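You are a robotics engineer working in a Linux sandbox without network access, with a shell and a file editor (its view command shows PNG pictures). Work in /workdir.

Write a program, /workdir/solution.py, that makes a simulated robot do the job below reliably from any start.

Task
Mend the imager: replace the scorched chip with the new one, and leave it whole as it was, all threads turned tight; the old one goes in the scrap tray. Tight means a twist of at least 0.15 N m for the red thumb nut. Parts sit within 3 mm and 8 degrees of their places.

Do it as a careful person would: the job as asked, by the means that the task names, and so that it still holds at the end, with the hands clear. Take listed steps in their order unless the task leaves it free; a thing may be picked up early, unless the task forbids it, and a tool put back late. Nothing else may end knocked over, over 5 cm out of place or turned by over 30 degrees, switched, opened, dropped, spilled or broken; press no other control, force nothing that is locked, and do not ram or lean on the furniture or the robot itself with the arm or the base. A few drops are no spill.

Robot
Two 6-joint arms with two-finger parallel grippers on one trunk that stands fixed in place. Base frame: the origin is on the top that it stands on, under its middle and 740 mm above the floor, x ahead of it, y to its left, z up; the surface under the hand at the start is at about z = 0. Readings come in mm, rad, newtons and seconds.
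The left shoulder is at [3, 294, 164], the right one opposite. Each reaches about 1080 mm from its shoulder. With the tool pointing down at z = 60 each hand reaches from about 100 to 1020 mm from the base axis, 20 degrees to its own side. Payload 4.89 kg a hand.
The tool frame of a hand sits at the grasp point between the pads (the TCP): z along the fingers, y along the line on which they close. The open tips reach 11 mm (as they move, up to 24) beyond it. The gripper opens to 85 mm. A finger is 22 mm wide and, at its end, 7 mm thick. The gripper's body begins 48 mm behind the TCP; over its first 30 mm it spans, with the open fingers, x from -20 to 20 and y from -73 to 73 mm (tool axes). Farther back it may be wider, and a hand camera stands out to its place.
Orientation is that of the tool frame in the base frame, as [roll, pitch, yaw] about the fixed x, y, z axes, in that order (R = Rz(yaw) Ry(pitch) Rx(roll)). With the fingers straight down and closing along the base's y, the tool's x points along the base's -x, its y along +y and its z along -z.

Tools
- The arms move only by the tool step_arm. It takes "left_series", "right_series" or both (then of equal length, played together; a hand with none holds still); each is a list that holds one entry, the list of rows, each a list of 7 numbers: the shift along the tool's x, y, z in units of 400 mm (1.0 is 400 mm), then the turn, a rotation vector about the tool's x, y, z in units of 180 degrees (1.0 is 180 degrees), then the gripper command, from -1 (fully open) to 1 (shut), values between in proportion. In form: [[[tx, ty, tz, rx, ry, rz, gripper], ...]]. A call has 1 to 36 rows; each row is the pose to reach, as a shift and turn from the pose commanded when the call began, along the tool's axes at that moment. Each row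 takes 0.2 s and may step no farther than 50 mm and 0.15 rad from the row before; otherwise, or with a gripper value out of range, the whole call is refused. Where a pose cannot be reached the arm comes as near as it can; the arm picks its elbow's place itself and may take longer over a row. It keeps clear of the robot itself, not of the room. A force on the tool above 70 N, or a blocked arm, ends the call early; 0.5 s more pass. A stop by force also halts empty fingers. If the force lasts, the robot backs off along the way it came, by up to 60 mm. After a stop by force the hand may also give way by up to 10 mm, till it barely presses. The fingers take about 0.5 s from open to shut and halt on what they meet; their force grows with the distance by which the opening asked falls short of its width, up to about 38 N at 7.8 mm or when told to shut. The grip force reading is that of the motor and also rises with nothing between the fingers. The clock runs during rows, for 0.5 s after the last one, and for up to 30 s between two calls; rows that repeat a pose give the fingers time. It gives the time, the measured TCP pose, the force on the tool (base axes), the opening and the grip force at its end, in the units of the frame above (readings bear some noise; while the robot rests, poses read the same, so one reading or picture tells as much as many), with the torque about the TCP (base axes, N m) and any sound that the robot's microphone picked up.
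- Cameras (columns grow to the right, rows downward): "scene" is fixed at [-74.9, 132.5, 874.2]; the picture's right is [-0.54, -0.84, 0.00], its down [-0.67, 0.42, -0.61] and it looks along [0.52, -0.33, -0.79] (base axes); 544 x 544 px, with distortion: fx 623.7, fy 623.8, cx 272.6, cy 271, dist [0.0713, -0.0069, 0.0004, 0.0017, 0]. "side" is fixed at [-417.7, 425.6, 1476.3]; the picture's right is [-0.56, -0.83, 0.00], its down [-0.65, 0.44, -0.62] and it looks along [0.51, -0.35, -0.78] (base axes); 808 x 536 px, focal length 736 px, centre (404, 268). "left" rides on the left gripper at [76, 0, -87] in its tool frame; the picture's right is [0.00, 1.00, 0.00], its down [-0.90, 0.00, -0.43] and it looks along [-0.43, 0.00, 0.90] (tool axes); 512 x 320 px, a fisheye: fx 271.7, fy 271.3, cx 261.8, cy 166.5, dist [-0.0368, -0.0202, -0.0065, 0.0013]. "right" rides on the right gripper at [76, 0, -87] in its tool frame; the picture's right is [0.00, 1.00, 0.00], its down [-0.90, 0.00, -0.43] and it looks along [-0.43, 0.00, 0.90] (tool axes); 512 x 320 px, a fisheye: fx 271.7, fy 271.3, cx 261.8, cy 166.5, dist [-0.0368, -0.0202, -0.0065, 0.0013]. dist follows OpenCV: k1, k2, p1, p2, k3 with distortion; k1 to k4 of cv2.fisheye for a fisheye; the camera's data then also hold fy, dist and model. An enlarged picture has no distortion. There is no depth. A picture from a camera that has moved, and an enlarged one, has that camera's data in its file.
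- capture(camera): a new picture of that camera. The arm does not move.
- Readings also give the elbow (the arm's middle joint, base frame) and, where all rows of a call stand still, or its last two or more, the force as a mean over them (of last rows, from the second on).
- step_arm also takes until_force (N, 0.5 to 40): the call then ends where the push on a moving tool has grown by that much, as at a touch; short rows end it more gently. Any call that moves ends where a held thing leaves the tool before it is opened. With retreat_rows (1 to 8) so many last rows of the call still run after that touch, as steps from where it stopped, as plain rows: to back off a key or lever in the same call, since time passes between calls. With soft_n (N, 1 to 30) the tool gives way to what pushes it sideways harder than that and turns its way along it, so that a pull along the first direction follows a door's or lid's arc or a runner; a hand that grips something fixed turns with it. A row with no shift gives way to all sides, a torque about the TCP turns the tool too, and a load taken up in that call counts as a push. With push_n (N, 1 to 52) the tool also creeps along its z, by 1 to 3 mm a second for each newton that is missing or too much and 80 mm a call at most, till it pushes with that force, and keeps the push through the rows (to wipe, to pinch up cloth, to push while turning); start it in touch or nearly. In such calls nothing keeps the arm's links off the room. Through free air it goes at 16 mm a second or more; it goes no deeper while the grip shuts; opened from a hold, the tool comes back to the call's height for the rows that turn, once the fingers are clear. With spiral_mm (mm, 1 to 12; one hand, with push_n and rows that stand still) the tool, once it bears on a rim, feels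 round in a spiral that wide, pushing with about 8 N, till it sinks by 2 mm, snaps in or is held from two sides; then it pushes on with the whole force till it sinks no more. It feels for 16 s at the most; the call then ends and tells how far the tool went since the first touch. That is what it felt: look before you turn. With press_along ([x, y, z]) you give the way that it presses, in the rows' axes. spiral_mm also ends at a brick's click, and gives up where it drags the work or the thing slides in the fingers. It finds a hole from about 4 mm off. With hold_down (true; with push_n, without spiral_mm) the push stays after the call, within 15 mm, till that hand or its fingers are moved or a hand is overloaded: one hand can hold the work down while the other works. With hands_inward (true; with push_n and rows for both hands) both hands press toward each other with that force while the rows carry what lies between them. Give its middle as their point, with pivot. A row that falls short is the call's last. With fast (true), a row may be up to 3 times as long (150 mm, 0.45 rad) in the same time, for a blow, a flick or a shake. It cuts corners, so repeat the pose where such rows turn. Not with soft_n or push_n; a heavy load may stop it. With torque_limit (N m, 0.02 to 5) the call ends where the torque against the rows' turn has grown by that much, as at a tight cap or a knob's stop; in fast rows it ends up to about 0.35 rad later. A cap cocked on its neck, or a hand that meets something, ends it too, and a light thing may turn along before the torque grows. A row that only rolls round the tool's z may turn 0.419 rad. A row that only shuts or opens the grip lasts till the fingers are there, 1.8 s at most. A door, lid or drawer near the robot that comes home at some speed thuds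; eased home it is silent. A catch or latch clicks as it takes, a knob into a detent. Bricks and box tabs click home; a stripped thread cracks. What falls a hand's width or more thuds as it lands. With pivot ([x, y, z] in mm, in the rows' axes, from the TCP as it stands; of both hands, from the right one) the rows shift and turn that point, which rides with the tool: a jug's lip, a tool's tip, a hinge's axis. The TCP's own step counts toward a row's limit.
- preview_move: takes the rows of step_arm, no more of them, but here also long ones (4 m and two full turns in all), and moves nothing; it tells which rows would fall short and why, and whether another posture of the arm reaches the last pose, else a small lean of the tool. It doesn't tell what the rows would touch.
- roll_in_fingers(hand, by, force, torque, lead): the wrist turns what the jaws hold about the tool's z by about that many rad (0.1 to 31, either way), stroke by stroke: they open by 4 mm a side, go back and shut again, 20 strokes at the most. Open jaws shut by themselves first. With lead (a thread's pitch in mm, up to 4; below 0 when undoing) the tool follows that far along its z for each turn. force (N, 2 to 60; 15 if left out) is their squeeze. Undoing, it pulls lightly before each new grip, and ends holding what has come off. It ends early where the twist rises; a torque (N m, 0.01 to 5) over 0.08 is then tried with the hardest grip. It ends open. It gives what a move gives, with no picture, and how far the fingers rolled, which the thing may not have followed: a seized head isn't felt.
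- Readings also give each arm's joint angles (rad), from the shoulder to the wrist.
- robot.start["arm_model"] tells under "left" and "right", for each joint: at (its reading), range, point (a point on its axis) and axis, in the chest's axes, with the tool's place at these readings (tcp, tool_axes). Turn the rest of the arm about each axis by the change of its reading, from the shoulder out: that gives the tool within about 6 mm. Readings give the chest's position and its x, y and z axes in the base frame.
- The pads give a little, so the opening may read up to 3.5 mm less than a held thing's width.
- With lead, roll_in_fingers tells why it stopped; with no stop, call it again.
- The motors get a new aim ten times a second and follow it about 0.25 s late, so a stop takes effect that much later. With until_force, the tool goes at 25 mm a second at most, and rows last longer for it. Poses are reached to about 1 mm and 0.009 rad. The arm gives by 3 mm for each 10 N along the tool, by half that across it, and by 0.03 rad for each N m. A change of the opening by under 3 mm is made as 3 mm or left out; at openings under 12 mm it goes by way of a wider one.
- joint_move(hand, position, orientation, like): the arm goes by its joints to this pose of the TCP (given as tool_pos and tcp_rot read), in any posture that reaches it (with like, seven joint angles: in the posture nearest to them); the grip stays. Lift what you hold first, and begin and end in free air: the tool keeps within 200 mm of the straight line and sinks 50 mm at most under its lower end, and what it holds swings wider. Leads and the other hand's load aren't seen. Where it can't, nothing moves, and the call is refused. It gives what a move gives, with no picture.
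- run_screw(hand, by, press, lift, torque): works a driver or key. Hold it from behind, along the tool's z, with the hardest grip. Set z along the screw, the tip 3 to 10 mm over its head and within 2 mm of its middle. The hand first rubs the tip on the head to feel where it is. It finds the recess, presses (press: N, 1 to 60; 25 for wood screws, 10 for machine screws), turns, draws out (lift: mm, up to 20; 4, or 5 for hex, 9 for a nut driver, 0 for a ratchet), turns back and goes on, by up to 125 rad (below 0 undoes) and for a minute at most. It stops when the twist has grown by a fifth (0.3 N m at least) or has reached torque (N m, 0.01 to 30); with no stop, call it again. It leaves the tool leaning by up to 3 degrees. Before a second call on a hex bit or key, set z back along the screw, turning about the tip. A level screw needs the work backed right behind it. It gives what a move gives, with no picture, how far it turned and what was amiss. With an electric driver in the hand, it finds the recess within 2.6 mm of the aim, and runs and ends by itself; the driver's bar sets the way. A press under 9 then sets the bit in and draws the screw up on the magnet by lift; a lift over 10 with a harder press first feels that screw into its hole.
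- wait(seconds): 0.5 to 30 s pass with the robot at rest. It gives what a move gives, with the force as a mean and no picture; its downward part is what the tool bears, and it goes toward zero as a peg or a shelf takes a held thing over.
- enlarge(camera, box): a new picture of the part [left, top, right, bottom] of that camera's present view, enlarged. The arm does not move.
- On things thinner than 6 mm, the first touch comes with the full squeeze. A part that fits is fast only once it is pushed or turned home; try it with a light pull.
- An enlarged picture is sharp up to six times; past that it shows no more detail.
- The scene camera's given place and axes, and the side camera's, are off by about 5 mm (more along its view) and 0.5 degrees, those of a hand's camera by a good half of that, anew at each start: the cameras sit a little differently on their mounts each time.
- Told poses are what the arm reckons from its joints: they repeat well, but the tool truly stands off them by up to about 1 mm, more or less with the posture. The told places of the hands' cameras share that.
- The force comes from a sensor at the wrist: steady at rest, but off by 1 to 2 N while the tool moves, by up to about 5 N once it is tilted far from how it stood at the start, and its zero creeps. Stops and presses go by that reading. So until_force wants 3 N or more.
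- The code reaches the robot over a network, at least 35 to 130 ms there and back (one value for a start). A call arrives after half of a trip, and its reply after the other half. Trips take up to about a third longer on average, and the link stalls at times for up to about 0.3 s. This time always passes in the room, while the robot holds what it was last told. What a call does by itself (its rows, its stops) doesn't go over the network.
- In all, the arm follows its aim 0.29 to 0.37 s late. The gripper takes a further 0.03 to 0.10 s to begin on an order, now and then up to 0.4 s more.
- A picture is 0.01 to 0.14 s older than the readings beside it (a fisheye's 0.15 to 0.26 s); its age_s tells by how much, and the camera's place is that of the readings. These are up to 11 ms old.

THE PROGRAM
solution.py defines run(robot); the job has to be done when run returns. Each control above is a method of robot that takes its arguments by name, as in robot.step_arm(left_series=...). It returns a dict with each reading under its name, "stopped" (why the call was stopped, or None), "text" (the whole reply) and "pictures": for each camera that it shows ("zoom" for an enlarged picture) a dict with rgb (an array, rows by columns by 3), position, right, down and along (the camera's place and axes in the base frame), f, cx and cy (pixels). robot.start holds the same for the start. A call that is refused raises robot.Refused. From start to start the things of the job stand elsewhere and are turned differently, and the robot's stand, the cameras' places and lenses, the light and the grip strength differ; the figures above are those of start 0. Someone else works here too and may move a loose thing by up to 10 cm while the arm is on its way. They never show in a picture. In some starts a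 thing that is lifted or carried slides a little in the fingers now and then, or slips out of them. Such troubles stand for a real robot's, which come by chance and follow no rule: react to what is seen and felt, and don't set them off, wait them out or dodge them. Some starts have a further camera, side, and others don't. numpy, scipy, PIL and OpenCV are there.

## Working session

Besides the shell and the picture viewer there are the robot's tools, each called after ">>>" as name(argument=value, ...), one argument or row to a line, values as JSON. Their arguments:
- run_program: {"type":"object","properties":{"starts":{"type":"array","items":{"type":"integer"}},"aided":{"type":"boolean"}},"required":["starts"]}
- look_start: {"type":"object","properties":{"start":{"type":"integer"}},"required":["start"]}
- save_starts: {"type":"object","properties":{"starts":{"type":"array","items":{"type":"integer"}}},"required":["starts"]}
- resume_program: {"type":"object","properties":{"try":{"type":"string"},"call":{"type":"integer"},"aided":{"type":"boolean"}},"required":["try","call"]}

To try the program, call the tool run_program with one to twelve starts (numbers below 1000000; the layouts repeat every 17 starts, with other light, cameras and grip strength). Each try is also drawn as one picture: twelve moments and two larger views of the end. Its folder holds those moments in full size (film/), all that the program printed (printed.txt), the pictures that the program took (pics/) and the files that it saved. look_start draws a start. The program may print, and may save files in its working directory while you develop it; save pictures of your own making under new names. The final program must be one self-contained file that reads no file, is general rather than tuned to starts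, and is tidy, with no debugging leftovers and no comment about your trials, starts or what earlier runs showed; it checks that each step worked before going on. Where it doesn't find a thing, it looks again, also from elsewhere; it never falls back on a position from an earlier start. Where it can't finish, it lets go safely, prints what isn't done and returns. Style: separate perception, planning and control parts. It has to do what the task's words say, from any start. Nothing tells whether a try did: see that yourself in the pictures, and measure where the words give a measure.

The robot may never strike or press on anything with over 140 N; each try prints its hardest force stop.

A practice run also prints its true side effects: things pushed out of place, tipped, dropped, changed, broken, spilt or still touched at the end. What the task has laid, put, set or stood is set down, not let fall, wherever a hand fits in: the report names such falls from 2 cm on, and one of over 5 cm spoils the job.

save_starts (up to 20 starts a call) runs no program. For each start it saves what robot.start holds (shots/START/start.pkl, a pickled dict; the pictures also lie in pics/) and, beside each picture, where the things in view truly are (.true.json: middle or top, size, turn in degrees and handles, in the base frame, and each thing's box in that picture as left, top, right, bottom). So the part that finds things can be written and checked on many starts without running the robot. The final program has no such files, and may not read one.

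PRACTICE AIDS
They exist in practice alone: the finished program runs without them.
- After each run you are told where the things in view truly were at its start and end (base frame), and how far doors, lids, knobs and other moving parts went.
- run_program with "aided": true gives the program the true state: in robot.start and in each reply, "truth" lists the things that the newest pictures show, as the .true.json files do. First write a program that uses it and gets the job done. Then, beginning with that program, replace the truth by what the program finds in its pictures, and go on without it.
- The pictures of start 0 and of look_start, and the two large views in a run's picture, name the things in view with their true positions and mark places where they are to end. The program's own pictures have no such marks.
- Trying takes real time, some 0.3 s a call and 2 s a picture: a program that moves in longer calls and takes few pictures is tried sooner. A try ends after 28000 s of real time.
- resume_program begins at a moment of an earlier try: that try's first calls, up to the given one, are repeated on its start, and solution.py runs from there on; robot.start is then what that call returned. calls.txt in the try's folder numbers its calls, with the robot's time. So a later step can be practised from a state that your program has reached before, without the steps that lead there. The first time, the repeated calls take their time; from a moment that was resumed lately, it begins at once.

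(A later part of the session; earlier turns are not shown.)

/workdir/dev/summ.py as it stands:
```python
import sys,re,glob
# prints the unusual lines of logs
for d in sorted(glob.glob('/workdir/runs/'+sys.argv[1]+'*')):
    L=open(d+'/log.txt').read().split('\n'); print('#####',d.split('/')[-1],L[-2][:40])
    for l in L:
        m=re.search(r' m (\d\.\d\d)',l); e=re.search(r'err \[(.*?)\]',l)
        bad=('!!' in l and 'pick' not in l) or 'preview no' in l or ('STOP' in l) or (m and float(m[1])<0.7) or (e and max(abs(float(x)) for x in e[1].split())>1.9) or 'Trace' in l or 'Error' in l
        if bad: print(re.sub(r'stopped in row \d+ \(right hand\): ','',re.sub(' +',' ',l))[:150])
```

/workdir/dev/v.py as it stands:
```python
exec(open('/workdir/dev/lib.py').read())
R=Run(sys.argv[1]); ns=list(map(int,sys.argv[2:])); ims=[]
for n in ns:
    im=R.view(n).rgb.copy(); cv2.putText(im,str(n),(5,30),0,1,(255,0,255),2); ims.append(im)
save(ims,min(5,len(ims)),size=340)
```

```bash
cd /workdir && python3 dev/summ.py 043 | cut -c1-160
```

```text
##### 043_start12 1272.7 END 76.13986489
 66.5 examine -> scrap tray w10 [449.1 -307.4 0.0 yaw 135 tilt 0.0] m 0.63 err [ 0.1 0.6 -0.5] T yaw -45.0 tilt 0 cpu 4.4
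 209.2 find_in_hand -> w18 m 0.59 d [-0.9 -0.2 -0.1] [ 0.002 0.008 -0. ] err [ 0.6 -0.4 -0.8] T yaw -38.0 tilt 0 
 219.3 examine -> thumb nut w19 [319.8 -294.0 0.0 yaw 165 tilt 0.0] m 0.69 err [-0.2 -0. 0. ] T yaw -38.0 tilt 0 
 335.4 find_in_hand -> w21 m 0.65 d [-0.4 -0.1 0.3] [ 0.003 0.005 -0. ] err [0.2 0.1 0. ] T yaw -25.0 tilt 0 
 411.3 find_in_hand -> w31 m 0.59 d [-0.5 0. 1.2] [0.001 0.001 0.003] err [ 0.3 -0.7 -1.5] T yaw -45.0 tilt 0 
 419.2 find_in_hand -> w32 m 0.59 d [ 0.5 0.2 -0.7] [0. 0.011 0.002] err [ 0.6 0.4 -0.7] T yaw -45.0 tilt 0 
 475.0 examine -> driver board w39 [466.3 -479.6 0.0 yaw -45 tilt 0.0] m 0.66 err [ 0.3 0.4 -0.5] T yaw -45.0 tilt 0 cpu 4.3
 526.1 examine -> scrap tray w46 [449.2 -307.5 -0.0 yaw -45 tilt 0.0] m 0.61 err [ 0.2 0.5 -0.5] T yaw -45.0 tilt 0 cpu 4.0
 548.6 find_in_hand -> w49 m 0.62 d [ 0.1 -0.1 0.2] [-0.001 0.042 -0.001] err [ 0. -0.1 0.4] T yaw -45.0 tilt 0 
 556.5 find_in_hand -> w50 m 0.57 d [-1. 0.2 1.3] [-0.001 -0.029 0.002] err [ 0.2 -0.1 -0.4] T yaw -15.0 tilt 2 
 580.3 examine -> scrap tray w53 [449.0 -307.6 -0.0 yaw -45 tilt 0.0] m 0.65 err [ 0. 0.4 -0.5] T yaw -45.0 tilt 0 cpu 4.0
 594.2 examine -> scorched chip w56 [448.9 -307.4 4.0 yaw -15 tilt 0.0] m 0.60 err [-0.1 0.6 -0.1] T yaw -15.0 tilt 0 
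 603.5 preview no right hand would fall short: row 8, 18, 19, 20, 21, 22, 23, 24, 25, 26, 27, 28, 29, 30, 31 (row 8: the arm would meet the robot's bo
 603.5 preview no right hand would fall short: row 13, 14, 15, 16, 17, 20, 21, 22 (row 13: the arm would meet the robot's body; short by 12.0 mm and 0
 603.5 preview no right hand would fall short: row 13, 14, 15, 16, 17, 18, 20, 21, 22 (row 13: the arm would meet the robot's body; short by 11.0 mm a
 603.5 preview no right hand would fall short: row 13, 14, 15, 16, 17, 20, 21, 22 (row 13: the arm would meet the robot's body; short by 10.0 mm and 0
 603.5 preview no right hand would fall short: row 13, 14, 15, 16, 17, 19, 20, 21, 22 (row 13: the arm would meet the robot's body; short by 10.0 mm a
 603.5 preview no right hand would fall short: row 13, 14, 15, 16, 17, 20, 21, 22 (row 13: the arm would meet the robot's body; short by 12.0 mm and 0
 603.5 preview no right hand would fall short: row 13, 14, 15, 16, 17, 18, 20, 21, 22 (row 13: the arm would meet the robot's body; short by 11.0 mm a
 603.5 preview no right hand would fall short: row 13, 14, 15, 16, 17, 19, 20, 21, 22 (row 13: the arm would meet the robot's body; short by 8.0 mm an
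 603.5 preview no right hand would fall short: row 13, 14, 15, 16, 17, 19, 20, 21, 22 (row 13: the arm would meet the robot's body; short by 8.0 mm an
 603.5 preview no right hand would fall short: row 13, 14, 15, 16, 17, 20, 21, 22 (row 13: the arm would meet the robot's body; short by 10.0 mm and 0
 603.5 preview no right hand would fall short: row 13, 14, 15, 16, 17, 19, 20, 21, 22 (row 13: the arm would meet the robot's body; short by 10.0 mm a
 603.5 preview no right hand would fall short: row 13, 14, 15, 16, 17, 19, 20, 21, 22 (row 13: the arm would meet the robot's body; short by 8.0 mm an
 603.5 preview no right hand would fall short: row 13, 14, 15, 16, 17, 19, 20, 21, 22 (row 13: the arm would meet the robot's body; short by 8.0 mm an
 616.7 # 335 STOP the held thing left the tool; the comma [234.5, -337.3, 50.8] gap 0.0 F [0.3, 0.8, -0.8] 
 626.0 preview no right hand would fall short: row 19, 20, 21, 22, 23, 24, 25, 26, 27, 28, 29, 30, 31, 32 (row 19: the arm would meet the robot's body
 626.0 preview no right hand would fall short: row 19, 20, 21, 22, 23, 24, 25, 26, 27, 28 (row 19: the arm would meet the robot's body; short by 13.0 
 626.0 preview no right hand would fall short: row 7, 8, 9, 10, 11, 12, 13, 14, 15, 16 (row 7: the arm would meet the robot's body; short by 13.0 mm a
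 626.0 preview no right hand would fall short: row 19, 20, 21, 22, 23, 25, 26, 27, 28 (row 19: the arm would meet the robot's body; short by 12.0 mm a
 626.0 preview no right hand would fall short: row 7, 8, 9, 10, 11, 13, 14, 15, 16 (row 7: the arm would meet the robot's body; short by 12.0 mm and 0
 626.0 preview no right hand would fall short: row 19, 20, 21, 22, 23, 24, 25, 26, 27, 28 (row 19: the arm would meet the robot's body; short by 13.0 
 626.0 preview no right hand would fall short: row 7, 8, 9, 10, 11, 12, 13, 14, 15, 16 (row 7: the arm would meet the robot's body; short by 13.0 mm a
 626.0 preview no right hand would fall short: row 19, 20, 21, 22, 23, 25, 26, 27, 28 (row 19: the arm would meet the robot's body; short by 10.0 mm a
 626.0 preview no right hand would fall short: row 7, 8, 9, 10, 11, 13, 14, 15, 16 (row 7: the arm would meet the robot's body; short by 10.0 mm and 0
 626.0 preview no right hand would fall short: row 19, 20, 21, 22, 23, 25, 26, 27, 28 (row 19: the arm would meet the robot's body; short by 12.0 mm a
 626.0 preview no right hand would fall short: row 7, 8, 9, 10, 11, 13, 14, 15, 16 (row 7: the arm would meet the robot's body; short by 12.0 mm and 0
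 626.0 preview no right hand would fall short: row 19, 20, 21, 22, 23, 25, 26, 27, 28 (row 19: the arm would meet the robot's body; short by 10.0 mm a
 626.0 preview no right hand would fall short: row 7, 8, 9, 10, 11, 13, 14, 15, 16 (row 7: the arm would meet the robot's body; short by 10.0 mm and 0
 637.8 find_in_hand -> w62 m 0.67 d [-0.4 -0.2 2. ] [0.002 0.007 0.001] err [-0.5 -1.8 -1. ] T yaw -99.0 tilt 0 
 640.8 # 363 STOP the held thing left the tool; the comm [232.5, -336.4, 75.3] gap 0.0 F [-0.1, 0.2, -0.8] 
 650.0 preview no right hand would fall short: row 8, 9, 16, 17, 18, 19, 20, 21, 22, 23, 24, 25, 26, 27, 28 (row 8: the arm would meet the robot's bod
 650.0 preview no right hand would fall short: row 12, 13, 14, 15, 16, 17, 18, 19, 20, 21 (row 12: the arm would meet the robot's body; short by 13.0 
 650.0 preview no right hand would fall short: row 15, 16, 17, 18, 19, 20, 21, 22, 23, 24 (row 15: the arm would meet the robot's body; short by 13.0 
 650.0 preview no right hand would fall short: row 12, 13, 14, 15, 16, 18, 19, 20, 21 (row 12: the arm would meet the robot's body; short by 12.0 mm a
 650.0 preview no right hand would fall short: row 15, 16, 17, 18, 19, 21, 22, 23, 24 (row 15: the arm would meet the robot's body; short by 12.0 mm a
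 650.0 preview no right hand would fall short: row 12, 13, 14, 15, 16, 17, 18, 19, 20, 21 (row 12: the arm would meet the robot's body; short by 13.0 
 650.0 preview no right hand would fall short: row 15, 16, 17, 18, 19, 20, 21, 22, 23, 24 (row 15: the arm would meet the robot's body; short by 13.0 
 650.0 preview no right hand would fall short: row 12, 13, 14, 15, 16, 17, 18, 19, 20, 21 (row 12: the arm would meet the robot's body; short by 10.0 
 650.0 preview no right hand would fall short: row 15, 16, 17, 18, 19, 20, 21, 22, 23, 24 (row 15: the arm would meet the robot's body; short by 10.0 
 650.0 preview no right hand would fall short: row 12, 13, 14, 15, 16, 18, 19, 20, 21 (row 12: the arm would meet the robot's body; short by 12.0 mm a
 650.0 preview no right hand would fall short: row 15, 16, 17, 18, 19, 21, 22, 23, 24 (row 15: the arm would meet the robot's body; short by 12.0 mm a
 650.0 preview no right hand would fall short: row 12, 13, 14, 15, 16, 17, 18, 19, 20, 21 (row 12: the arm would meet the robot's body; short by 10.0 
 650.0 preview no right hand would fall short: row 15, 16, 17, 18, 19, 20, 21, 22, 23, 24 (row 15: the arm would meet the robot's body; short by 10.0 
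 837.0 # 484 STOP the force on the tool changed by as muc [242.2, -182.0, 110.4] gap 27.9 F [0.6, -0.5, 0.3] 
 844.7 # 485 STOP it sank and bears again, or is held fro [242.6, -183.1, 106.6] gap 27.9 F [-0.3, -0.5, -0.1] 
 889.7 find_in_hand -> w93 m 0.60 d [ 0.3 0.2 -0.1] [ 0. 0.019 -0. ] err [-0.6 0.1 -0.2] T yaw -38.0 tilt 0 
 897.1 find_in_hand -> w94 m 0.57 d [-0.1 -0.3 0.4] [ 0.002 -0.017 -0. ] err [ 0.1 -0.4 -0.2] T yaw -7.0 tilt 1 
1020.7 find_in_hand -> w104 m 0.64 d [ 0.4 -0. 0.1] [ 0.002 0.014 -0. ] err [-0.8 0.3 0.3] T yaw -25.0 tilt 0 
1153.3 # 662 STOP the torque grew by the amount asked; t [267.9, -208.5, 130.9] gap 21.3 F [-0.1, 0.2, 0.0] 
1180.4 # 673 STOP the torque grew by the amount asked; th [216.0, -156.6, 131.6] gap 21.3 F [-0.7, -0.1, -0.6] 
##### 043_start221 1443.6 END 113.148033673
 311.1 find_in_hand -> w18 m 0.66 d [-0.1 0.1 0.1] [-0. 0.005 -0. ] err [-0.1 -0.7 0. ] T yaw -27.0 tilt 0 
 371.3 find_in_hand -> w28 m 0.68 d [ 0.1 -0.5 0.5] [-0.001 0.001 -0.002] err [ 0.2 -0.8 0.3] T yaw -90.0 tilt 0 
 474.6 find_in_hand -> w43 m 0.68 d [-0. -0.4 0.4] [ 0.002 0.037 -0.003] err [ 1.1 -1.1 0.3] T yaw -90.0 tilt 0 
 565.5 # 330 STOP the force on the tool changed by as muc [342.4, -99.6, 109.0] gap 36.0 F [0.9, -0.3, 0.6] 
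 569.7 # 331 STOP it sank and bears again, or is held fro [342.6, -100.1, 87.0] gap 36.0 F [0.8, -1.0, 1.5] 
 616.1 preview no right hand would fall short: row 14, 15, 16 (row 14: the arm would meet the robot's body; short by 8.0 mm and 0.087 rad; no clear po
 627.9 find_in_hand -> w66 m 0.66 d [-0.1 0. 0.1] [-0.001 -0.005 0.001] err [ 0.5 -0.8 -0.1] T yaw -90.0 tilt 0 
 676.1 # 401 STOP the force on the tool changed by as muc [342.3, -100.9, 113.3] gap 34.1 F [0.4, 0.2, -0.3] 
 693.6 # 402 STOP [342.2, -101.4, 109.2] gap 34.4 F [-0.4, 1.1, 7.1] 
 716.9 close_on !! the fingers did not close on the part
 731.0 examine -> thumb nut w79 [310.2 31.4 7.1 yaw -58 tilt 81.4] m 0.64 err [ 1.4 -0.9 -0.5] T yaw -50.0 tilt 80 
 743.7 examine -> thumb nut w82 [310.2 31.2 6.9 yaw -59 tilt 80.8] m 0.61 err [ 1.4 -1. -0.5] T yaw -50.0 tilt 80 
 759.6 find_in_hand -> w83 m 0.66 d [-0.1 -0.4 0.9] [-0.002 -0.025 -0.002] err [ 0.8 -0.9 -0.3] T yaw -50.0 tilt 81 
 766.9 find_in_hand -> w84 m 0.72 d [ 0.1 -0.3 2.2] [-0.002 0.353 -0.001] err [-2.2 -5.7 -0.6] T yaw -3.0 tilt 2 
 789.4 examine -> thumb nut w87 [222.5 -70.9 31.7 yaw 68 tilt 0.2v] m 0.62 
 801.9 examine -> thumb nut w90 [222.5 -70.9 31.9 yaw 69 tilt 0.5v] m 0.61 
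 816.4 find_in_hand -> w91 m 0.64 d [ 1. -0.4 -0.8] [-0.003 0.002 -0.004] err [ 1.1 -0.5 1.2] T yaw -46.0 tilt 180 
 825.3 find_in_hand -> w92 m 0.65 d [-0.2 0.5 0.3] [-0. -0.005 -0.001] err [ 0.8 -0.4 0.6] T yaw -139.0 tilt 80 
 845.9 examine -> thumb nut w95 [230.9 -23.6 6.5 yaw 11 tilt 80.5] m 0.65 err [ 1. -0.7 -0.9] T yaw -131.0 tilt 80 
 885.9 examine -> thumb nut w100 [255.5 -159.9 7.2 yaw 166 tilt 81.1] m 0.68 err [ 0.7 -0.7 -0.3] T yaw 141.0 tilt 80 
 885.9 preview no right hand would fall short: row 15, 16, 17, 18, 19, 20, 21, 22 (row 15: the arm would meet the robot's body; short by 3.0 mm and 0.
 885.9 preview no right hand would fall short: row 15, 16, 17, 18, 19, 20, 21, 22 (row 15: the arm would meet the robot's body; short by 3.0 mm and 0.
 885.9 preview no right hand would fall short: row 15, 16, 17, 18, 19, 20, 21, 22 (row 15: the arm would meet the robot's body; short by 3.0 mm and 0.
 885.9 preview no right hand would fall short: row 15, 16, 17, 18, 19, 20, 21, 22 (row 15: the arm would meet the robot's body; short by 3.0 mm and 0.
 885.9 preview no right hand would fall short: row 15, 16, 17, 18, 19, 20, 21, 22 (row 15: the arm would meet the robot's body; short by 3.0 mm and 0.
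 885.9 preview no right hand would fall short: row 12, 13, 14, 15, 16, 17, 18, 19, 20, 21, 22, 23, 24, 25 (row 12: the arm would meet the robot's body
 885.9 preview no right hand would fall short: row 15, 16, 17, 18, 19, 20, 21, 22 (row 15: the arm would meet the robot's body; short by 3.0 mm and 0.
 885.9 preview no right hand would fall short: row 11, 12, 13, 14, 15, 16, 17, 18, 19, 20, 21, 22, 23, 24, 25, 26, 27 (row 11: the arm would meet the 
 885.9 preview no right hand would fall short: row 12, 13, 14, 15, 16, 17, 18, 19, 20, 21, 22, 23, 24, 25 (row 12: the arm would meet the robot's body
 885.9 preview no right hand would fall short: row 12, 13, 14, 15, 16, 17, 18, 19, 20, 21, 22, 23, 24, 25 (row 12: the arm would meet the robot's body
 885.9 preview no right hand would fall short: row 11, 12, 13, 14, 15, 16, 17, 18, 19, 20, 21, 22, 23, 24, 25, 26, 27 (row 11: the arm would meet the 
 885.9 preview no right hand would fall short: row 11, 12, 13, 14, 15, 16, 17, 18, 19, 20, 21, 22, 23, 24, 25, 26, 27 (row 11: the arm would meet the 
 885.9 preview no right hand would fall short: row 12, 13, 14, 15, 16, 17, 18, 19, 20, 21, 22, 23, 24, 25 (row 12: the arm would meet the robot's body
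 885.9 preview no right hand would fall short: row 12, 13, 14, 15, 16, 17, 18, 19, 20, 21, 22, 23, 24, 25 (row 12: the arm would meet the robot's body
 885.9 preview no right hand would fall short: row 11, 12, 13, 14, 15, 16, 17, 18, 19, 20, 21, 22, 23, 24, 25, 26, 27 (row 11: the arm would meet the 
 885.9 preview no right hand would fall short: row 11, 12, 13, 14, 15, 16, 17, 18, 19, 20, 21, 22, 23, 24, 25, 26, 27 (row 11: the arm would meet the 
 885.9 preview no right hand would fall short: row 12, 13, 14, 15, 16, 17, 18, 19, 20, 21, 22, 23, 24, 25 (row 12: the arm would meet the robot's body
 885.9 preview no right hand would fall short: row 11, 12, 13, 14, 15, 16, 17, 18, 19, 20, 21, 22, 23, 24, 25, 26, 27 (row 11: the arm would meet the 
 927.3 examine -> thumb nut w105 [256.2 -160.0 6.7 yaw 173 tilt 80.8] m 0.64 err [ 0.4 -0.8 -0.7] T yaw 142.0 tilt 80 
 927.3 preview no right hand would fall short: row 15, 16, 17, 18, 19, 20, 21, 22 (row 15: the arm would meet the robot's body; short by 3.0 mm and 0.
 927.3 preview no right hand would fall short: row 15, 16, 17, 18, 19, 20, 21, 22 (row 15: the arm would meet the robot's body; short by 2.0 mm and 0.
 927.3 preview no right hand would fall short: row 15, 16, 17, 18, 19, 20, 21, 22 (row 15: the arm would meet the robot's body; short by 3.0 mm and 0.
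 927.3 preview no right hand would fall short: row 15, 16, 17, 18, 19, 20, 21, 22 (row 15: the arm would meet the robot's body; short by 2.0 mm and 0.
 927.3 preview no right hand would fall short: row 15, 16, 17, 18, 19, 20, 21, 22 (row 15: the arm would meet the robot's body; short by 2.0 mm and 0.
 927.3 preview no right hand would fall short: row 12, 13, 14, 15, 16, 17, 18, 19, 20, 21, 22, 23, 24, 25 (row 12: the arm would meet the robot's body
 927.3 preview no right hand would fall short: row 15, 16, 17, 18, 19, 20, 21, 22 (row 15: the arm would meet the robot's body; short by 2.0 mm and 0.
 927.3 preview no right hand would fall short: row 11, 12, 13, 14, 15, 16, 17, 18, 19, 20, 21, 22, 23, 24, 25, 26, 27 (row 11: the arm would meet the 
 927.3 preview no right hand would fall short: row 12, 13, 14, 15, 16, 17, 18, 19, 20, 21, 22, 23, 24, 25 (row 12: the arm would meet the robot's body
 927.3 preview no right hand would fall short: row 12, 13, 14, 15, 16, 17, 18, 19, 20, 21, 22, 23, 24, 25 (row 12: the arm would meet the robot's body
 927.3 preview no right hand would fall short: row 11, 12, 13, 14, 15, 16, 17, 18, 19, 20, 21, 22, 23, 24, 25, 26, 27 (row 11: the arm would meet the 
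 927.3 preview no right hand would fall short: row 11, 12, 13, 14, 15, 16, 17, 18, 19, 20, 21, 22, 23, 24, 25, 26, 27 (row 11: the arm would meet the 
 927.3 preview no right hand would fall short: row 12, 13, 14, 15, 16, 17, 18, 19, 20, 21, 22, 23, 24, 25 (row 12: the arm would meet the robot's body
 927.3 preview no right hand would fall short: row 12, 13, 14, 15, 16, 17, 18, 19, 20, 21, 22, 23, 24, 25 (row 12: the arm would meet the robot's body
 927.3 preview no right hand would fall short: row 11, 12, 13, 14, 15, 16, 17, 18, 19, 20, 21, 22, 23, 24, 25, 26, 27 (row 11: the arm would meet the 
 927.3 preview no right hand would fall short: row 11, 12, 13, 14, 15, 16, 17, 18, 19, 20, 21, 22, 23, 24, 25, 26, 27 (row 11: the arm would meet the 
 927.3 preview no right hand would fall short: row 12, 13, 14, 15, 16, 17, 18, 19, 20, 21, 22, 23, 24, 25 (row 12: the arm would meet the robot's body
 927.3 preview no right hand would fall short: row 11, 12, 13, 14, 15, 16, 17, 18, 19, 20, 21, 22, 23, 24, 25, 26, 27 (row 11: the arm would meet the 
 969.2 examine -> thumb nut w110 [256.3 -160.4 6.7 yaw -145 tilt 80.9] m 0.65 err [ 0.6 -1.2 -0.7] T yaw 142.0 tilt 80 
 969.2 preview no right hand would fall short: row 15, 16, 17, 18, 19, 20, 21, 22 (row 15: the arm would meet the robot's body; short by 3.0 mm and 0.
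 969.2 preview no right hand would fall short: row 15, 16, 17, 18, 19, 20, 21, 22 (row 15: the arm would meet the robot's body; short by 3.0 mm and 0.
 969.2 preview no right hand would fall short: row 15, 16, 17, 18, 19, 20, 21, 22 (row 15: the arm would meet the robot's body; short by 3.0 mm and 0.
 969.2 preview no right hand would fall short: row 15, 16, 17, 18, 19, 20, 21, 22 (row 15: the arm would meet the robot's body; short by 2.0 mm and 0.
 969.2 preview no right hand would fall short: row 15, 16, 17, 18, 19, 20, 21, 22 (row 15: the arm would meet the robot's body; short by 3.0 mm and 0.
 969.2 preview no right hand would fall short: row 12, 13, 14, 15, 16, 17, 18, 19, 20, 21, 22, 23, 24, 25 (row 12: the arm would meet the robot's body
 969.2 preview no right hand would fall short: row 15, 16, 17, 18, 19, 20, 21, 22 (row 15: the arm would meet the robot's body; short by 2.0 mm and 0.
 969.2 preview no right hand would fall short: row 11, 12, 13, 14, 15, 16, 17, 18, 19, 20, 21, 22, 23, 24, 25, 26, 27 (row 11: the arm would meet the 
 969.2 preview no right hand would fall short: row 12, 13, 14, 15, 16, 17, 18, 19, 20, 21, 22, 23, 24, 25 (row 12: the arm would meet the robot's body
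 969.2 preview no right hand would fall short: row 12, 13, 14, 15, 16, 17, 18, 19, 20, 21, 22, 23, 24, 25 (row 12: the arm would meet the robot's body
 969.2 preview no right hand would fall short: row 11, 12, 13, 14, 15, 16, 17, 18, 19, 20, 21, 22, 23, 24, 25, 26, 27 (row 11: the arm would meet the 
 969.2 preview no right hand would fall short: row 11, 12, 13, 14, 15, 16, 17, 18, 19, 20, 21, 22, 23, 24, 25, 26, 27 (row 11: the arm would meet the 
 969.2 preview no right hand would fall short: row 12, 13, 14, 15, 16, 17, 18, 19, 20, 21, 22, 23, 24, 25 (row 12: the arm would meet the robot's body
 969.2 preview no right hand would fall short: row 12, 13, 14, 15, 16, 17, 18, 19, 20, 21, 22, 23, 24, 25 (row 12: the arm would meet the robot's body
 969.2 preview no right hand would fall short: row 11, 12, 13, 14, 15, 16, 17, 18, 19, 20, 21, 22, 23, 24, 25, 26, 27 (row 11: the arm would meet the 
 969.2 preview no right hand would fall short: row 11, 12, 13, 14, 15, 16, 17, 18, 19, 20, 21, 22, 23, 24, 25, 26, 27 (row 11: the arm would meet the 
 969.2 preview no right hand would fall short: row 12, 13, 14, 15, 16, 17, 18, 19, 20, 21, 22, 23, 24, 25 (row 12: the arm would meet the robot's body
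 969.2 preview no right hand would fall short: row 11, 12, 13, 14, 15, 16, 17, 18, 19, 20, 21, 22, 23, 24, 25, 26, 27 (row 11: the arm would meet the 
 986.9 find_in_hand -> w111 m 0.61 d [-0.1 -0.5 1.4] [-0.002 -0.038 -0.004] err [ 1.6 -0.8 -1.6] T yaw 127.0 tilt 86 
1015.7 examine -> thumb nut w115 [254.8 -29.1 6.7 yaw 131 tilt 80.9] m 0.62 err [ 1. -0.9 -0.8] T yaw 123.0 tilt 80 cpu 3.2
1072.3 find_in_hand -> w120 m 0.53 d [ 0.3 -0.2 0.1] [ 0.002 0.013 -0. ] err [ 0.5 -1.1 0. ] T yaw -38.0 tilt 0 
1082.9 # 668 STOP the force on the tool changed by as muc [342.5, -138.4, 138.8] gap 21.1 F [0.5, 0.7, 0.8] 
1087.3 # 669 STOP it sank and bears again, or is held fro [342.3, -138.0, 135.3] gap 21.1 F [0.5, -0.3, 0.8] 
1196.5 find_in_hand -> w131 m 0.57 d [ 0.5 -0.3 0. ] [ 0.006 0.022 -0. ] err [ 0.3 -0.8 0.3] T yaw -28.0 tilt 1 
1203.9 find_in_hand -> w132 m 0.69 d [-0.2 0. 0.5] [ 0.002 -0.008 -0. ] err [ 0.4 -1.1 -0.6] T yaw -28.0 tilt 1 
1333.3 # 811 STOP the torque grew by the amount asked; t [341.3, -137.5, 130.6] gap 21.1 F [0.2, -1.2, 0.4] 
1360.4 # 822 STOP the torque grew by the amount asked; th [342.2, -64.0, 130.6] gap 21.1 F [0.1, -0.2, 0.7] 
##### 043_start303 1191.4 END 54.020445245
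 572.0 # 310 STOP the force on the tool changed by as mu [171.8, -113.0, 79.5] gap 32.0 F [0.0, 0.2, 0.6] 
 589.3 # 311 STOP [171.4, -112.8, 78.1] gap 32.4 F [0.5, -1.4, 3.8] 
 624.5 close_on !! the fingers did not close on the part
 670.9 # 363 STOP the force on the tool changed by as muc [170.0, -111.6, 109.2] gap 36.0 F [0.2, 0.4, -0.3] 
 677.0 # 364 STOP it sank and bears again, or is held fro [171.1, -112.3, 87.4] gap 36.0 F [-0.2, 1.0, 0.5] 
 742.1 # 405 STOP the force on the tool changed by as muc [170.9, -111.2, 110.4] gap 28.0 F [0.1, -0.3, 1.4] 
 748.9 # 406 STOP it sank and bears again, or is held fro [170.7, -110.4, 106.9] gap 28.0 F [-0.9, 0.0, 1.0] 
 795.5 find_in_hand -> w83 m 0.69 d [-0.1 -0.1 0.3] [-0. 0.014 0. ] err [-0.2 -0.2 -0.2] T yaw 2.0 tilt 0 
 803.0 find_in_hand -> w84 m 0.66 d [0.2 0.1 0.4] [ 0.001 -0. -0. ] err [-0.3 0.3 -1. ] T yaw 32.0 tilt 1 
 925.4 find_in_hand -> w95 m 0.60 d [-0.4 -0.3 -0. ] [-0.001 0.001 0. ] err [-0.3 0.1 -0.8] T yaw 23.0 tilt 1 
 929.1 # 517 STOP the force on the tool changed by as muc [144.5, -86.1, 135.7] gap 21.2 F [0.1, 0.5, -0.2] 
 933.7 # 518 STOP it sank and bears again, or is held fro [144.5, -86.2, 135.5] gap 21.2 F [-0.4, 1.5, 1.1] 
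1075.8 # 593 STOP the torque grew by the amount asked; th [197.0, -138.1, 130.0] gap 22.8 F [0.7, 1.8, 0.6] 
1097.2 # 604 STOP the torque grew by the amount asked; th [144.5, -85.6, 131.5] gap 22.8 F [-1.0, 0.6, 1.2] 
##### 043_start313 1215.6 END 60.380901124
 192.2 find_in_hand -> w15 m 0.69 d [ 0.1 -0.2 0.5] [ 0.001 0.011 -0. ] err [ 0. -0.2 -0.6] T yaw 34.0 tilt 0 
 383.1 close_on !! the fingers did not close on the part
 404.8 close_on !! the fingers did not close on the part
 421.8 find_in_hand -> w31 m 0.59 d [ 0.4 -0.6 -0.9] [ 0.001 0.009 -0.008] err [ 0. -0.6 0.8] T yaw -44.0 tilt 0 
 566.6 preview no right hand would fall short: row 7, 8, 9, 10, 11, 12, 13, 14, 15, 16, 17, 18, 19, 20, 21, 22, 23, 24, 25, 26, 27, 28, 29, 30, 31, 32
 566.6 preview no right hand would fall short: row 2, 3, 4, 5, 6, 7, 8, 9, 10, 11, 12 (row 2: the arm would meet the robot's body; short by 11.0 mm an
 566.6 preview no right hand would fall short: row 2, 3, 4, 5, 6, 7, 8, 9, 10, 11, 12 (row 2: the arm would meet the robot's body; short by 10.0 mm an
 566.6 preview no right hand would fall short: row 2, 3, 4, 5, 6, 7, 8, 9, 10, 11, 12 (row 2: the arm would meet the robot's body; short by 11.0 mm an
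 566.6 preview no right hand would fall short: row 2, 3, 4, 5, 6, 7, 8, 9, 10, 11, 12 (row 2: the arm would meet the robot's body; short by 10.0 mm an
 566.6 preview no right hand would fall short: row 2, 3, 4, 5, 6, 7, 8, 9, 10, 11, 12 (row 2: the arm would meet the robot's body; short by 10.0 mm an
 566.6 preview no right hand would fall short: row 2, 3, 4, 5, 6, 7, 8, 9, 10, 11, 12 (row 2: the arm would meet the robot's body; short by 10.0 mm an
 618.6 # 351 STOP the force on the tool changed by as mu [241.9, -183.0, 81.9] gap 32.0 F [0.3, 0.1, 1.7] 
 624.1 # 352 STOP it sank and bears again, or is held fro [241.3, -182.7, 82.2] gap 32.0 F [1.6, -0.4, 0.7] 
 725.8 close_on !! the fingers did not close on the part
 757.5 # 436 STOP the force on the tool changed by as muc [242.2, -183.4, 110.5] gap 28.1 F [0.7, -0.2, 1.0] 
 764.4 # 437 STOP it sank and bears again, or is held fro [241.3, -182.3, 106.6] gap 28.1 F [1.9, -0.9, 0.3] 
 832.7 find_in_hand -> w88 m 0.66 d [ 0.1 -0.4 0.8] [ 0.002 0.011 -0. ] err [ 0.2 -1.2 -0.4] T yaw 33.0 tilt 0 
1097.9 # 629 STOP the torque grew by the amount asked; th [268.5, -209.5, 131.3] gap 21.2 F [0.9, 0.5, -0.4] 
1119.3 # 640 STOP the torque grew by the amount asked; th [216.3, -156.9, 131.6] gap 21.2 F [0.8, 0.3, -0.2] 
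##### 043_start400 1144.0 END 53.442225411
 188.9 find_in_hand -> w15 m 0.69 d [0. 0.1 0.6] [ 0. 0.01 -0. ] err [ 0.4 0.7 -0.1] T yaw 33.0 tilt 0 
 308.0 find_in_hand -> w18 m 0.62 d [ 0.1 -0. 1.2] [ 0. 0.005 -0. ] err [ 1. 0.3 -0.1] T yaw -37.0 tilt 0 
 460.1 # 251 STOP the held thing left the tool; the comm [512.2, -401.5, 73.7] gap 0.0 F [0.6, 0.0, -0.2] 
 460.1 put !! the part slipped out of the fingers
 528.7 find_in_hand -> w51 m 0.66 d [ 0. -0.1 -1. ] [-0.001 0.014 0.001] err [-0.1 -0.1 0.5] T yaw -45.0 tilt 0 
 536.0 find_in_hand -> w52 m 0.69 d [ 0.4 -0.1 0.1] [ 0.001 0.011 -0.002] err [-0.4 0.5 0.6] T yaw -15.0 tilt 1 
 603.8 # 351 STOP the force on the tool changed by as mu [241.9, -181.8, 80.0] gap 32.0 F [0.0, -0.1, 0.0] 
 621.0 # 352 STOP [241.8, -182.3, 78.7] gap 32.0 F [-3.2, 7.3, 9.4] 
 663.0 # 377 STOP the force on the tool changed by as muc [242.0, -181.7, 109.0] gap 35.8 F [0.4, -0.2, -0.5] 
 667.2 # 378 STOP it sank and bears again, or is held fro [242.1, -181.8, 86.6] gap 35.8 F [0.5, -0.5, 1.2] 
 774.9 preview no right hand would fall short: row 13, 14, 15 (row 13: the arm would meet the robot's body; short by 20.0 mm and 0.0 rad; no clear pos
 783.5 find_in_hand -> w86 m 0.64 d [ 0.1 -0.1 0.4] [-0. 0.007 0. ] err [ 0.6 -0.1 -0.5] T yaw 32.0 tilt 0 
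 791.4 find_in_hand -> w87 m 0.65 d [-0.1 0. 0.1] [ 0.001 0. -0. ] err [ 0.3 0.1 -0.4] T yaw 2.0 tilt 0 
 915.1 find_in_hand -> w98 m 0.64 d [-0.1 -0.1 0.2] [-0.002 0.006 0. ] err [ 0.4 0.8 -0.2] T yaw 23.0 tilt 0 
1029.8 # 603 STOP the torque grew by the amount asked; th [267.9, -208.5, 131.0] gap 22.1 F [0.8, -0.1, 0.2] 
1056.0 # 614 STOP the torque grew by the amount asked; th [215.5, -156.2, 131.1] gap 21.1 F [0.5, 0.3, -0.1] 
##### 043_start401 1246.9 END 52.136850195
 660.8 # 345 STOP the force on the tool changed by as mu [170.9, -111.2, 80.8] gap 31.9 F [-0.6, -0.1, -0.1] 
 674.4 # 346 STOP it sank and bears again, or is held fro [169.9, -110.6, 80.2] gap 31.9 F [0.8, -0.7, -0.7] 
 755.5 # 393 STOP the force on the tool changed by as muc [171.3, -111.7, 106.7] gap 54.9 F [0.1, 0.2, 0.0] 
 759.3 # 394 STOP it sank and bears again, or is held fro [170.8, -111.9, 92.5] gap 54.9 F [-0.2, -0.1, -0.1] 
 850.2 find_in_hand -> w84 m 0.67 d [ 0.1 -0.2 0.2] [ 0.003 0.003 -0. ] err [ 0.1 0.9 -0.5] T yaw 22.0 tilt 1 
 973.0 find_in_hand -> w95 m 0.66 d [-0.4 0. 0.1] [-0.003 0.008 0. ] err [ 0.1 0.2 -0.8] T yaw 4.0 tilt 0 
1101.7 # 594 STOP the torque grew by the amount asked; t [197.1, -137.4, 131.1] gap 21.3 F [1.1, -0.5, -0.3] 
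1128.3 # 605 STOP the torque grew by the amount asked; th [143.2, -84.9, 131.4] gap 21.3 F [0.0, 0.0, 0.1] 
##### 043_start402 1185.0 END 51.076878409
 211.9 find_in_hand -> w17 m 0.60 d [-0.6 0. 1.2] [-0. 0.012 0. ] err [-0.2 -0.3 -0.7] T yaw -37.0 tilt 0 
 337.3 find_in_hand -> w20 m 0.67 d [-0.5 0. 0.6] [ 0.001 0.007 -0. ] err [-0. 0.3 -0. ] T yaw 6.0 tilt 0 
 399.7 find_in_hand -> w28 m 0.68 d [-0.4 0.1 0.9] [0. 0.023 0.004] err [ 0. -0.5 -0.1] T yaw -45.0 tilt 0 
 407.6 find_in_hand -> w29 m 0.68 d [-0.3 -0.1 0.8] [-0. -0.012 -0.002] err [-0.3 -0.5 -1.5] T yaw -45.0 tilt 1 
 518.5 find_in_hand -> w43 m 0.66 d [-0.4 0.1 -0.3] [ 0.001 0.012 -0.003] err [-0.3 -0.1 0.1] T yaw -15.0 tilt 2 
 611.2 # 326 STOP the force on the tool changed by as muc [241.5, -182.3, 108.7] gap 36.1 F [0.6, -0.3, 1.0] 
 626.4 # 327 STOP it sank and bears again, or is held fro [241.5, -182.7, 85.6] gap 36.4 F [0.5, -1.3, 1.1] 
 684.6 examine -> backing plate w65 [327.6 -501.3 -0.0 yaw -45 tilt 0.0] m 0.64 err [-0.4 -0.3 -0. ] T yaw -45.0 tilt 0 
 697.1 find_in_hand -> w66 m 0.66 d [-0.3 -0.4 0.3] [0. 0.009 0.001] err [-0.3 -0.7 0. ] T yaw -45.0 tilt 0 
 765.7 find_in_hand -> w75 m 0.60 d [-0.4 0.1 0.6] [ 0. -0. -0.] err [ 0.3 -0.2 -0.6] T yaw -37.0 tilt 0 
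 773.4 find_in_hand -> w76 m 0.57 d [-0.3 -0.1 0. ] [-0.001 0.003 0. ] err [ 0.6 -0.1 -0.7] T yaw -7.0 tilt 0 
 908.1 find_in_hand -> w87 m 0.57 d [-0.5 0.1 0.7] [-0. 0.005 -0. ] err [ 0.9 0.2 -0.4] T yaw 6.0 tilt 0 
 915.7 find_in_hand -> w88 m 0.54 d [-0.3 0.1 0.4] [-0.001 0.007 0. ] err [-0.1 0.4 -0.5] T yaw 6.0 tilt 0 
1083.3 # 581 STOP the torque grew by the amount asked; t [267.9, -209.1, 131.3] gap 21.6 F [0.2, -0.2, 0.2] 
1097.6 # 587 STOP the torque grew by the amount asked; th [214.8, -156.2, 131.7] gap 21.3 F [1.1, -0.1, 0.5] 
```

```bash
cd /workdir && sed -n 118,260p runs/043_start221/log.txt | grep -v "preview no" | cut -c1-175 | head -75
```

```text
 702.5 == 13 screw on the thumb nut call 410
 705.1 examine -> thumb nut w76 [240.4 -35.5 0.0 yaw -120 tilt 0.0] m 0.83 err [ 1.4 -0.5  0. ] T yaw -24.0 tilt 0 
 705.1 look_past -> w76 wall 244 
 705.1 choose_grasp -> (0, 0, 27) play 16 clash -21.0 turn 0.0 tool [240.4 -35.5 45.6 yaw -120 tilt 0.0v] q7 -0.2 
 716.9   close_on !! the fingers did not close on the part
 716.9  pick !! the fingers did not close on the part
 722.8  search -> thumb nut w[77, 78] [310.3 31.3 7.3 yaw -87 tilt 81.8] 0.67 
 731.0  search -> thumb nut w[77, 78, 79] [310.2 31.4 7.1 yaw -58 tilt 81.4] 0.64 
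 731.0 examine -> thumb nut w79 [310.2 31.4 7.1 yaw -58 tilt 81.4] m 0.64 err [ 1.4 -0.9 -0.5] T yaw -50.0 tilt 80 
 738.7  search -> thumb nut w[80, 81] [310.2 31.4 6.7 yaw -63 tilt 80.8] 0.64 
 743.7  search -> thumb nut w[80, 81, 82] [310.0 31.4 6.6 yaw -97 tilt 80.5] 0.60 
 743.7 examine -> thumb nut w82 [310.2 31.2 6.9 yaw -59 tilt 80.8] m 0.61 err [ 1.4 -1.  -0.5] T yaw -50.0 tilt 80 
 743.7 look_past -> w82 wall 253 
 743.7 choose_grasp -> (0, 0, 27) play 16 clash -1.3 turn 5.8 tool [283.5 9.5 34.0 yaw -150 tilt 41.0v] q7 0.3 cpu 4.3
 759.6  find_in_hand -> w83 m 0.66 d [-0.1 -0.4  0.9] [-0.002 -0.025 -0.002] err [ 0.8 -0.9 -0.3] T yaw -50.0 tilt 81 
 762.7 choose_target -> [240.0 -36.0 0.0 yaw -90 tilt 0.0] False tool [250.7 -16.7 38.4 yaw -120 tilt 41.5v] 
 766.9  find_in_hand -> w84 m 0.72 d [ 0.1 -0.3  2.2] [-0.002  0.353 -0.001] err [-2.2 -5.7 -0.6] T yaw -3.0 tilt 2 
 781.2  search -> thumb nut w[85, 86] [222.5 -71.0 32.0 yaw -110 tilt 0.2v] 0.63 
 789.4  search -> thumb nut w[85, 86, 87] [222.5 -70.9 31.7 yaw 68 tilt 0.2v] 0.62 
 789.4 examine -> thumb nut w87 [222.5 -70.9 31.7 yaw 68 tilt 0.2v] m 0.62  
 796.6  search -> thumb nut w[88, 89] [222.4 -71.0 32.0 yaw 11 tilt 0.4v] 0.61 
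 801.9  search -> thumb nut w[88, 89, 90] [222.5 -70.9 31.9 yaw 17 tilt 0.5v] 0.60 
 801.9 examine -> thumb nut w90 [222.5 -70.9 31.9 yaw 69 tilt 0.5v] m 0.61  
 801.9 look_past -> w90 wall 242 
 801.9 choose_grasp -> (0, 0, 27) play 16 clash -0.3 turn 2.6 tool [222.1 -55.2 22.3 yaw -89 tilt 59.8v] q7 -0.3 
 816.4  find_in_hand -> w91 m 0.64 d [ 1.  -0.4 -0.8] [-0.003  0.002 -0.004] err [ 1.1 -0.5  1.2] T yaw -46.0 tilt 180 
 819.6 choose_target -> [232.1 -22.3 7.3 yaw 13 tilt 80.2] False tool [236.6 -29.1 24.5 yaw 120 tilt 40.2v] 
 825.3  find_in_hand -> w92 m 0.65 d [-0.2  0.5  0.3] [-0.    -0.005 -0.001] err [ 0.8 -0.4  0.6] T yaw -139.0 tilt 80 
 840.7  search -> thumb nut w[93, 94] [230.8 -23.5 6.4 yaw -140 tilt 80.4] 0.59 
 845.9  search -> thumb nut w[93, 94, 95] [230.8 -23.6 6.4 yaw 0 tilt 80.5] 0.64 
 845.9 examine -> thumb nut w95 [230.9 -23.6 6.5 yaw 11 tilt 80.5] m 0.65 err [ 1.  -0.7 -0.9] T yaw -131.0 tilt 80 
 845.9 look_past -> w95 wall 242 
 845.9 choose_grasp -> (0, 0, 27) play 16 clash -4.8 turn 5.8 tool [242.7 -47.4 29.6 yaw -63 tilt 0.6v] q7 -1.3 cpu 3.9
 857.3  find_in_hand -> w96 m 0.75 d [-0.2 -0.5 -0.1] [-0.    -0.015 -0.001] err [ 1.4 -0.4 -0.1] T yaw -132.0 tilt 81 
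 860.4 choose_target -> [255.7 -160.1 7.3 yaw -77 tilt 80.2] False tool [232.5 -172.9 30.5 yaw -150 tilt 0.8v] 
 864.0  find_in_hand -> w97 m 0.71 d [-0.4  0.1  0.2] [-0.    -0.004 -0.002] err [ 0.6 -1.2  0.2] T yaw 143.0 tilt 79 
 877.7  search -> thumb nut w[98, 99] [255.5 -160.0 7.3 yaw -43 tilt 81.0] 0.68 
 885.9  search -> thumb nut w[98, 99, 100] [255.5 -159.9 7.2 yaw 166 tilt 81.1] 0.68 
 885.9 examine -> thumb nut w100 [255.5 -159.9 7.2 yaw 166 tilt 81.1] m 0.68 err [ 0.7 -0.7 -0.3] T yaw 141.0 tilt 80 
 885.9 look_past -> w100 wall 238 
 885.9 choose_grasp -> (0, 0, 27) play 16 clash -5.4 turn 5.8 tool [232.3 -173.0 30.2 yaw -150 tilt 0.9v] q7 -0.0 cpu 4.6
 900.9  find_in_hand -> w101 m 0.73 d [ 0.3 -0.2 -0.1] [ 0.    -0.004  0.001] err [ 0.3 -1.1 -0. ] T yaw 141.0 tilt 80 
 904.1 choose_target -> [255.7 -160.1 7.3 yaw -77 tilt 80.2] False tool [233.1 -172.9 30.5 yaw -150 tilt 0.2v] 
 905.5  find_in_hand -> w102 m 0.71 d [-0.5 -0.1  0.2] [-0.    -0.002 -0.002] err [ 0.2 -1.   0.5] T yaw 143.0 tilt 80 
 919.1  search -> thumb nut w[103, 104] [256.1 -160.1 7.2 yaw -154 tilt 81.2] 0.66 
 927.3  search -> thumb nut w[103, 104, 105] [256.2 -160.0 6.7 yaw 173 tilt 80.8] 0.64 
 927.3 examine -> thumb nut w105 [256.2 -160.0 6.7 yaw 173 tilt 80.8] m 0.64 err [ 0.4 -0.8 -0.7] T yaw 142.0 tilt 80 
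 927.3 look_past -> w105 wall 238 
 927.3 choose_grasp -> (0, 0, 27) play 16 clash -5.0 turn 5.8 tool [233.0 -173.0 31.8 yaw -151 tilt 16.6v] q7 -0.0 cpu 4.7
 942.4  find_in_hand -> w106 m 0.75 d [ 1.4  0.1 -0.9] [ 0.001 -0.009 -0.004] err [-0.3 -0.8  0.5] T yaw 141.0 tilt 81 
 945.4 choose_target -> [255.7 -160.1 7.3 yaw -77 tilt 80.2] False tool [234.1 -172.7 31.4 yaw -150 tilt 17.7v] 
 946.7  find_in_hand -> w107 m 0.73 d [ 0.1  0.1 -0.4] [-0.    -0.001  0.   ] err [-0.5 -1.2  1.2] T yaw 144.0 tilt 79 
 961.0  search -> thumb nut w[108, 109] [256.3 -160.4 6.8 yaw -82 tilt 81.0] 0.66 
 969.2  search -> thumb nut w[108, 109, 110] [256.3 -160.4 6.7 yaw -145 tilt 80.9] 0.65 
 969.2 examine -> thumb nut w110 [256.3 -160.4 6.7 yaw -145 tilt 80.9] m 0.65 err [ 0.6 -1.2 -0.7] T yaw 142.0 tilt 80 
 969.2 look_past -> w110 wall 238 
 969.2 choose_grasp -> (0, 0, 27) play 7 clash 2.5 turn 0.0 tool [225.6 -164.5 31.6 yaw -137 tilt 33.6v] q7 0.3 cpu 5.3
 969.2 choose_drag -> None 
 986.9  find_in_hand -> w111 m 0.61 d [-0.1 -0.5  1.4] [-0.002 -0.038 -0.004] err [ 1.6 -0.8 -1.6] T yaw 127.0 tilt 86 
 990.1 choose_target -> [253.7 -28.1 7.3 yaw -150 tilt 80.2] False tool [229.6 -41.4 37.0 yaw -150 tilt 15.0v] 
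 992.9  find_in_hand -> w112 m 0.78 d [ 0.9  0.  -1.7] [ 0.004 -0.035  0.01 ] err [ 0.2 -0.4  0.7] T yaw 122.0 tilt 82 
1007.3  search -> thumb nut w[113, 114] [254.8 -29.1 6.7 yaw -93 tilt 81.3] 0.63 
1015.7  search -> thumb nut w[113, 114, 115] [254.8 -29.1 6.7 yaw 131 tilt 80.9] 0.62 
1015.7 examine -> thumb nut w115 [254.8 -29.1 6.7 yaw 131 tilt 80.9] m 0.62 err [ 1.  -0.9 -0.8] T yaw 123.0 tilt 80 cpu 3.2
1015.7 look_past -> w115 wall 245 
1015.7 choose_grasp -> (0, 0, 27) play 16 clash -4.9 turn 3.1 tool [224.8 -46.1 30.7 yaw 30 tilt 40.8v] q7 -2.8 cpu 5.4
1015.7 choose_drag -> None 
1038.5  find_in_hand -> w116 m 0.73 d [ 1.   0.  -0.9] [ 0.    -0.003 -0.   ] err [ 0.3 -0.5  0.5] T yaw 124.0 tilt 81 
1041.5 choose_target -> [240.0 -36.0 0.0 yaw 30 tilt 0.0] False tool [225.3 -44.5 37.8 yaw -150 tilt 39.9v] 
1047.4  find_in_hand -> w117 m 0.80 d [-0.2 -0.3 -0.5] [ 0.001 -0.002 -0.001] err [-0.5 -1.6  0.4] T yaw -38.0 tilt 0 
1061.9 examine -> thumb nut w119 [240.6 -35.3 -0.0 yaw 30 tilt 0.0] m 0.81 err [ 0.6 -1.3 -0. ] T yaw -38.0 tilt 0 
1061.9 look_past -> w119 wall 244 
1061.9 choose_grasp -> (0, 0, 27) play 16 clash -8.8 turn 3.1 tool [240.6 -35.3 45.6 yaw -150 tilt 0.0v] q7 0.3 
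1072.3  find_in_hand -> w120 m 0.53 d [ 0.3 -0.2  0.1] [ 0.002  0.013 -0.   ] err [ 0.5 -1.1  0. ] T yaw -38.0 tilt 0 
1075.5 choose_target -> [342.5 -138.1 90.0 yaw 30 tilt 0.0] True tool [342.5 -138.0 135.7 yaw -150 tilt 0.7v] 
```

```bash
cd /workdir && cat dev/lib.py; python3 dev/v.py 043_start221 83 84 87 91 92 95 100 105 111 112
```

```text
import glob,pickle,time,json,sys,os
for f in sorted(glob.glob('/workdir/src/*.py')): exec(compile(open(f).read(),f,'exec'))
def overlay(view,things,scale=1,col=(255,0,255)):
    im=cv2.resize(view.rgb.astype('u1'),None,fx=scale,fy=scale,interpolation=cv2.INTER_CUBIC)
    for sh,w in things:
        L=sh.edges_seen_from(apply(inv(w),view.eye))
        for u in view.project(apply(w,L[:,:3])): cv2.circle(im,(int((u[0]+.5)*scale),int((u[1]+.5)*scale)),0,col,-1)
    return im
def save(ims,cols,name='/workdir/pics/a.png',size=None):
    if size: ims=[cv2.resize(i,(size,size*i.shape[0]//i.shape[1]),interpolation=cv2.INTER_AREA) for i in ims]
    ims=list(ims)+[np.zeros_like(ims[0])]*(-len(ims)%cols)
    cv2.imwrite(name,np.vstack([np.hstack(ims[i:i+cols]) for i in range(0,len(ims),cols)])[...,::-1])
class Run:
    def __init__(s,name):
        s.dir=glob.glob(f'/workdir/runs/{name}')[0]; s.V=pickle.load(open(s.dir+'/views.pkl','rb'))
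    def view(s,n):
        d=s.V[n]; v=View({**d['pic'],'rgb':cv2.imread(f'{s.dir}/w{n:03d}.png')[...,::-1]},d['tool'],d['gap'],d['mount']); v.n=n; v.truth={t['name']:t for t in d['truth'] if 'centre' in t}; return v
    def kit(s,n):
        k=Kit()
        for t,p in zip(k.all,s.V[n]['poses']): t.pose=p
        return k
def P(m): return f"[{m[0,3]:.1f} {m[1,3]:.1f} {m[2,3]:.1f} yaw {np.degrees(yaw_of(m)):.0f} tilt {np.degrees(np.arccos(np.clip(m[2,2],-1,1))):.1f}]"
def show(v,th,where,others=(),r=100,s=2):
    pts,nr,goal,off,cl=v.match(th.shape,where,2,others)
    u=np.clip(v.project(apply(where,th.shape.centre)).astype(int),0,511)
    im=np.pad(v.rgb.astype('u1'),((r,r),(r,r),(0,0)))[u[1]:u[1]+2*r,u[0]:u[0]+2*r]
    im=cv2.resize(im,(400,400),interpolation=cv2.INTER_CUBIC); s=200/r
    for p,o,c in zip(v.project(apply(where,pts)),off,cl):
        g=c*(abs(o)<1.6)
        cv2.circle(im,tuple(int(x) for x in (p-u+r+.5)*s),1,(0,255,0) if g>.5 else (255,0,255),-1)
    return im
```

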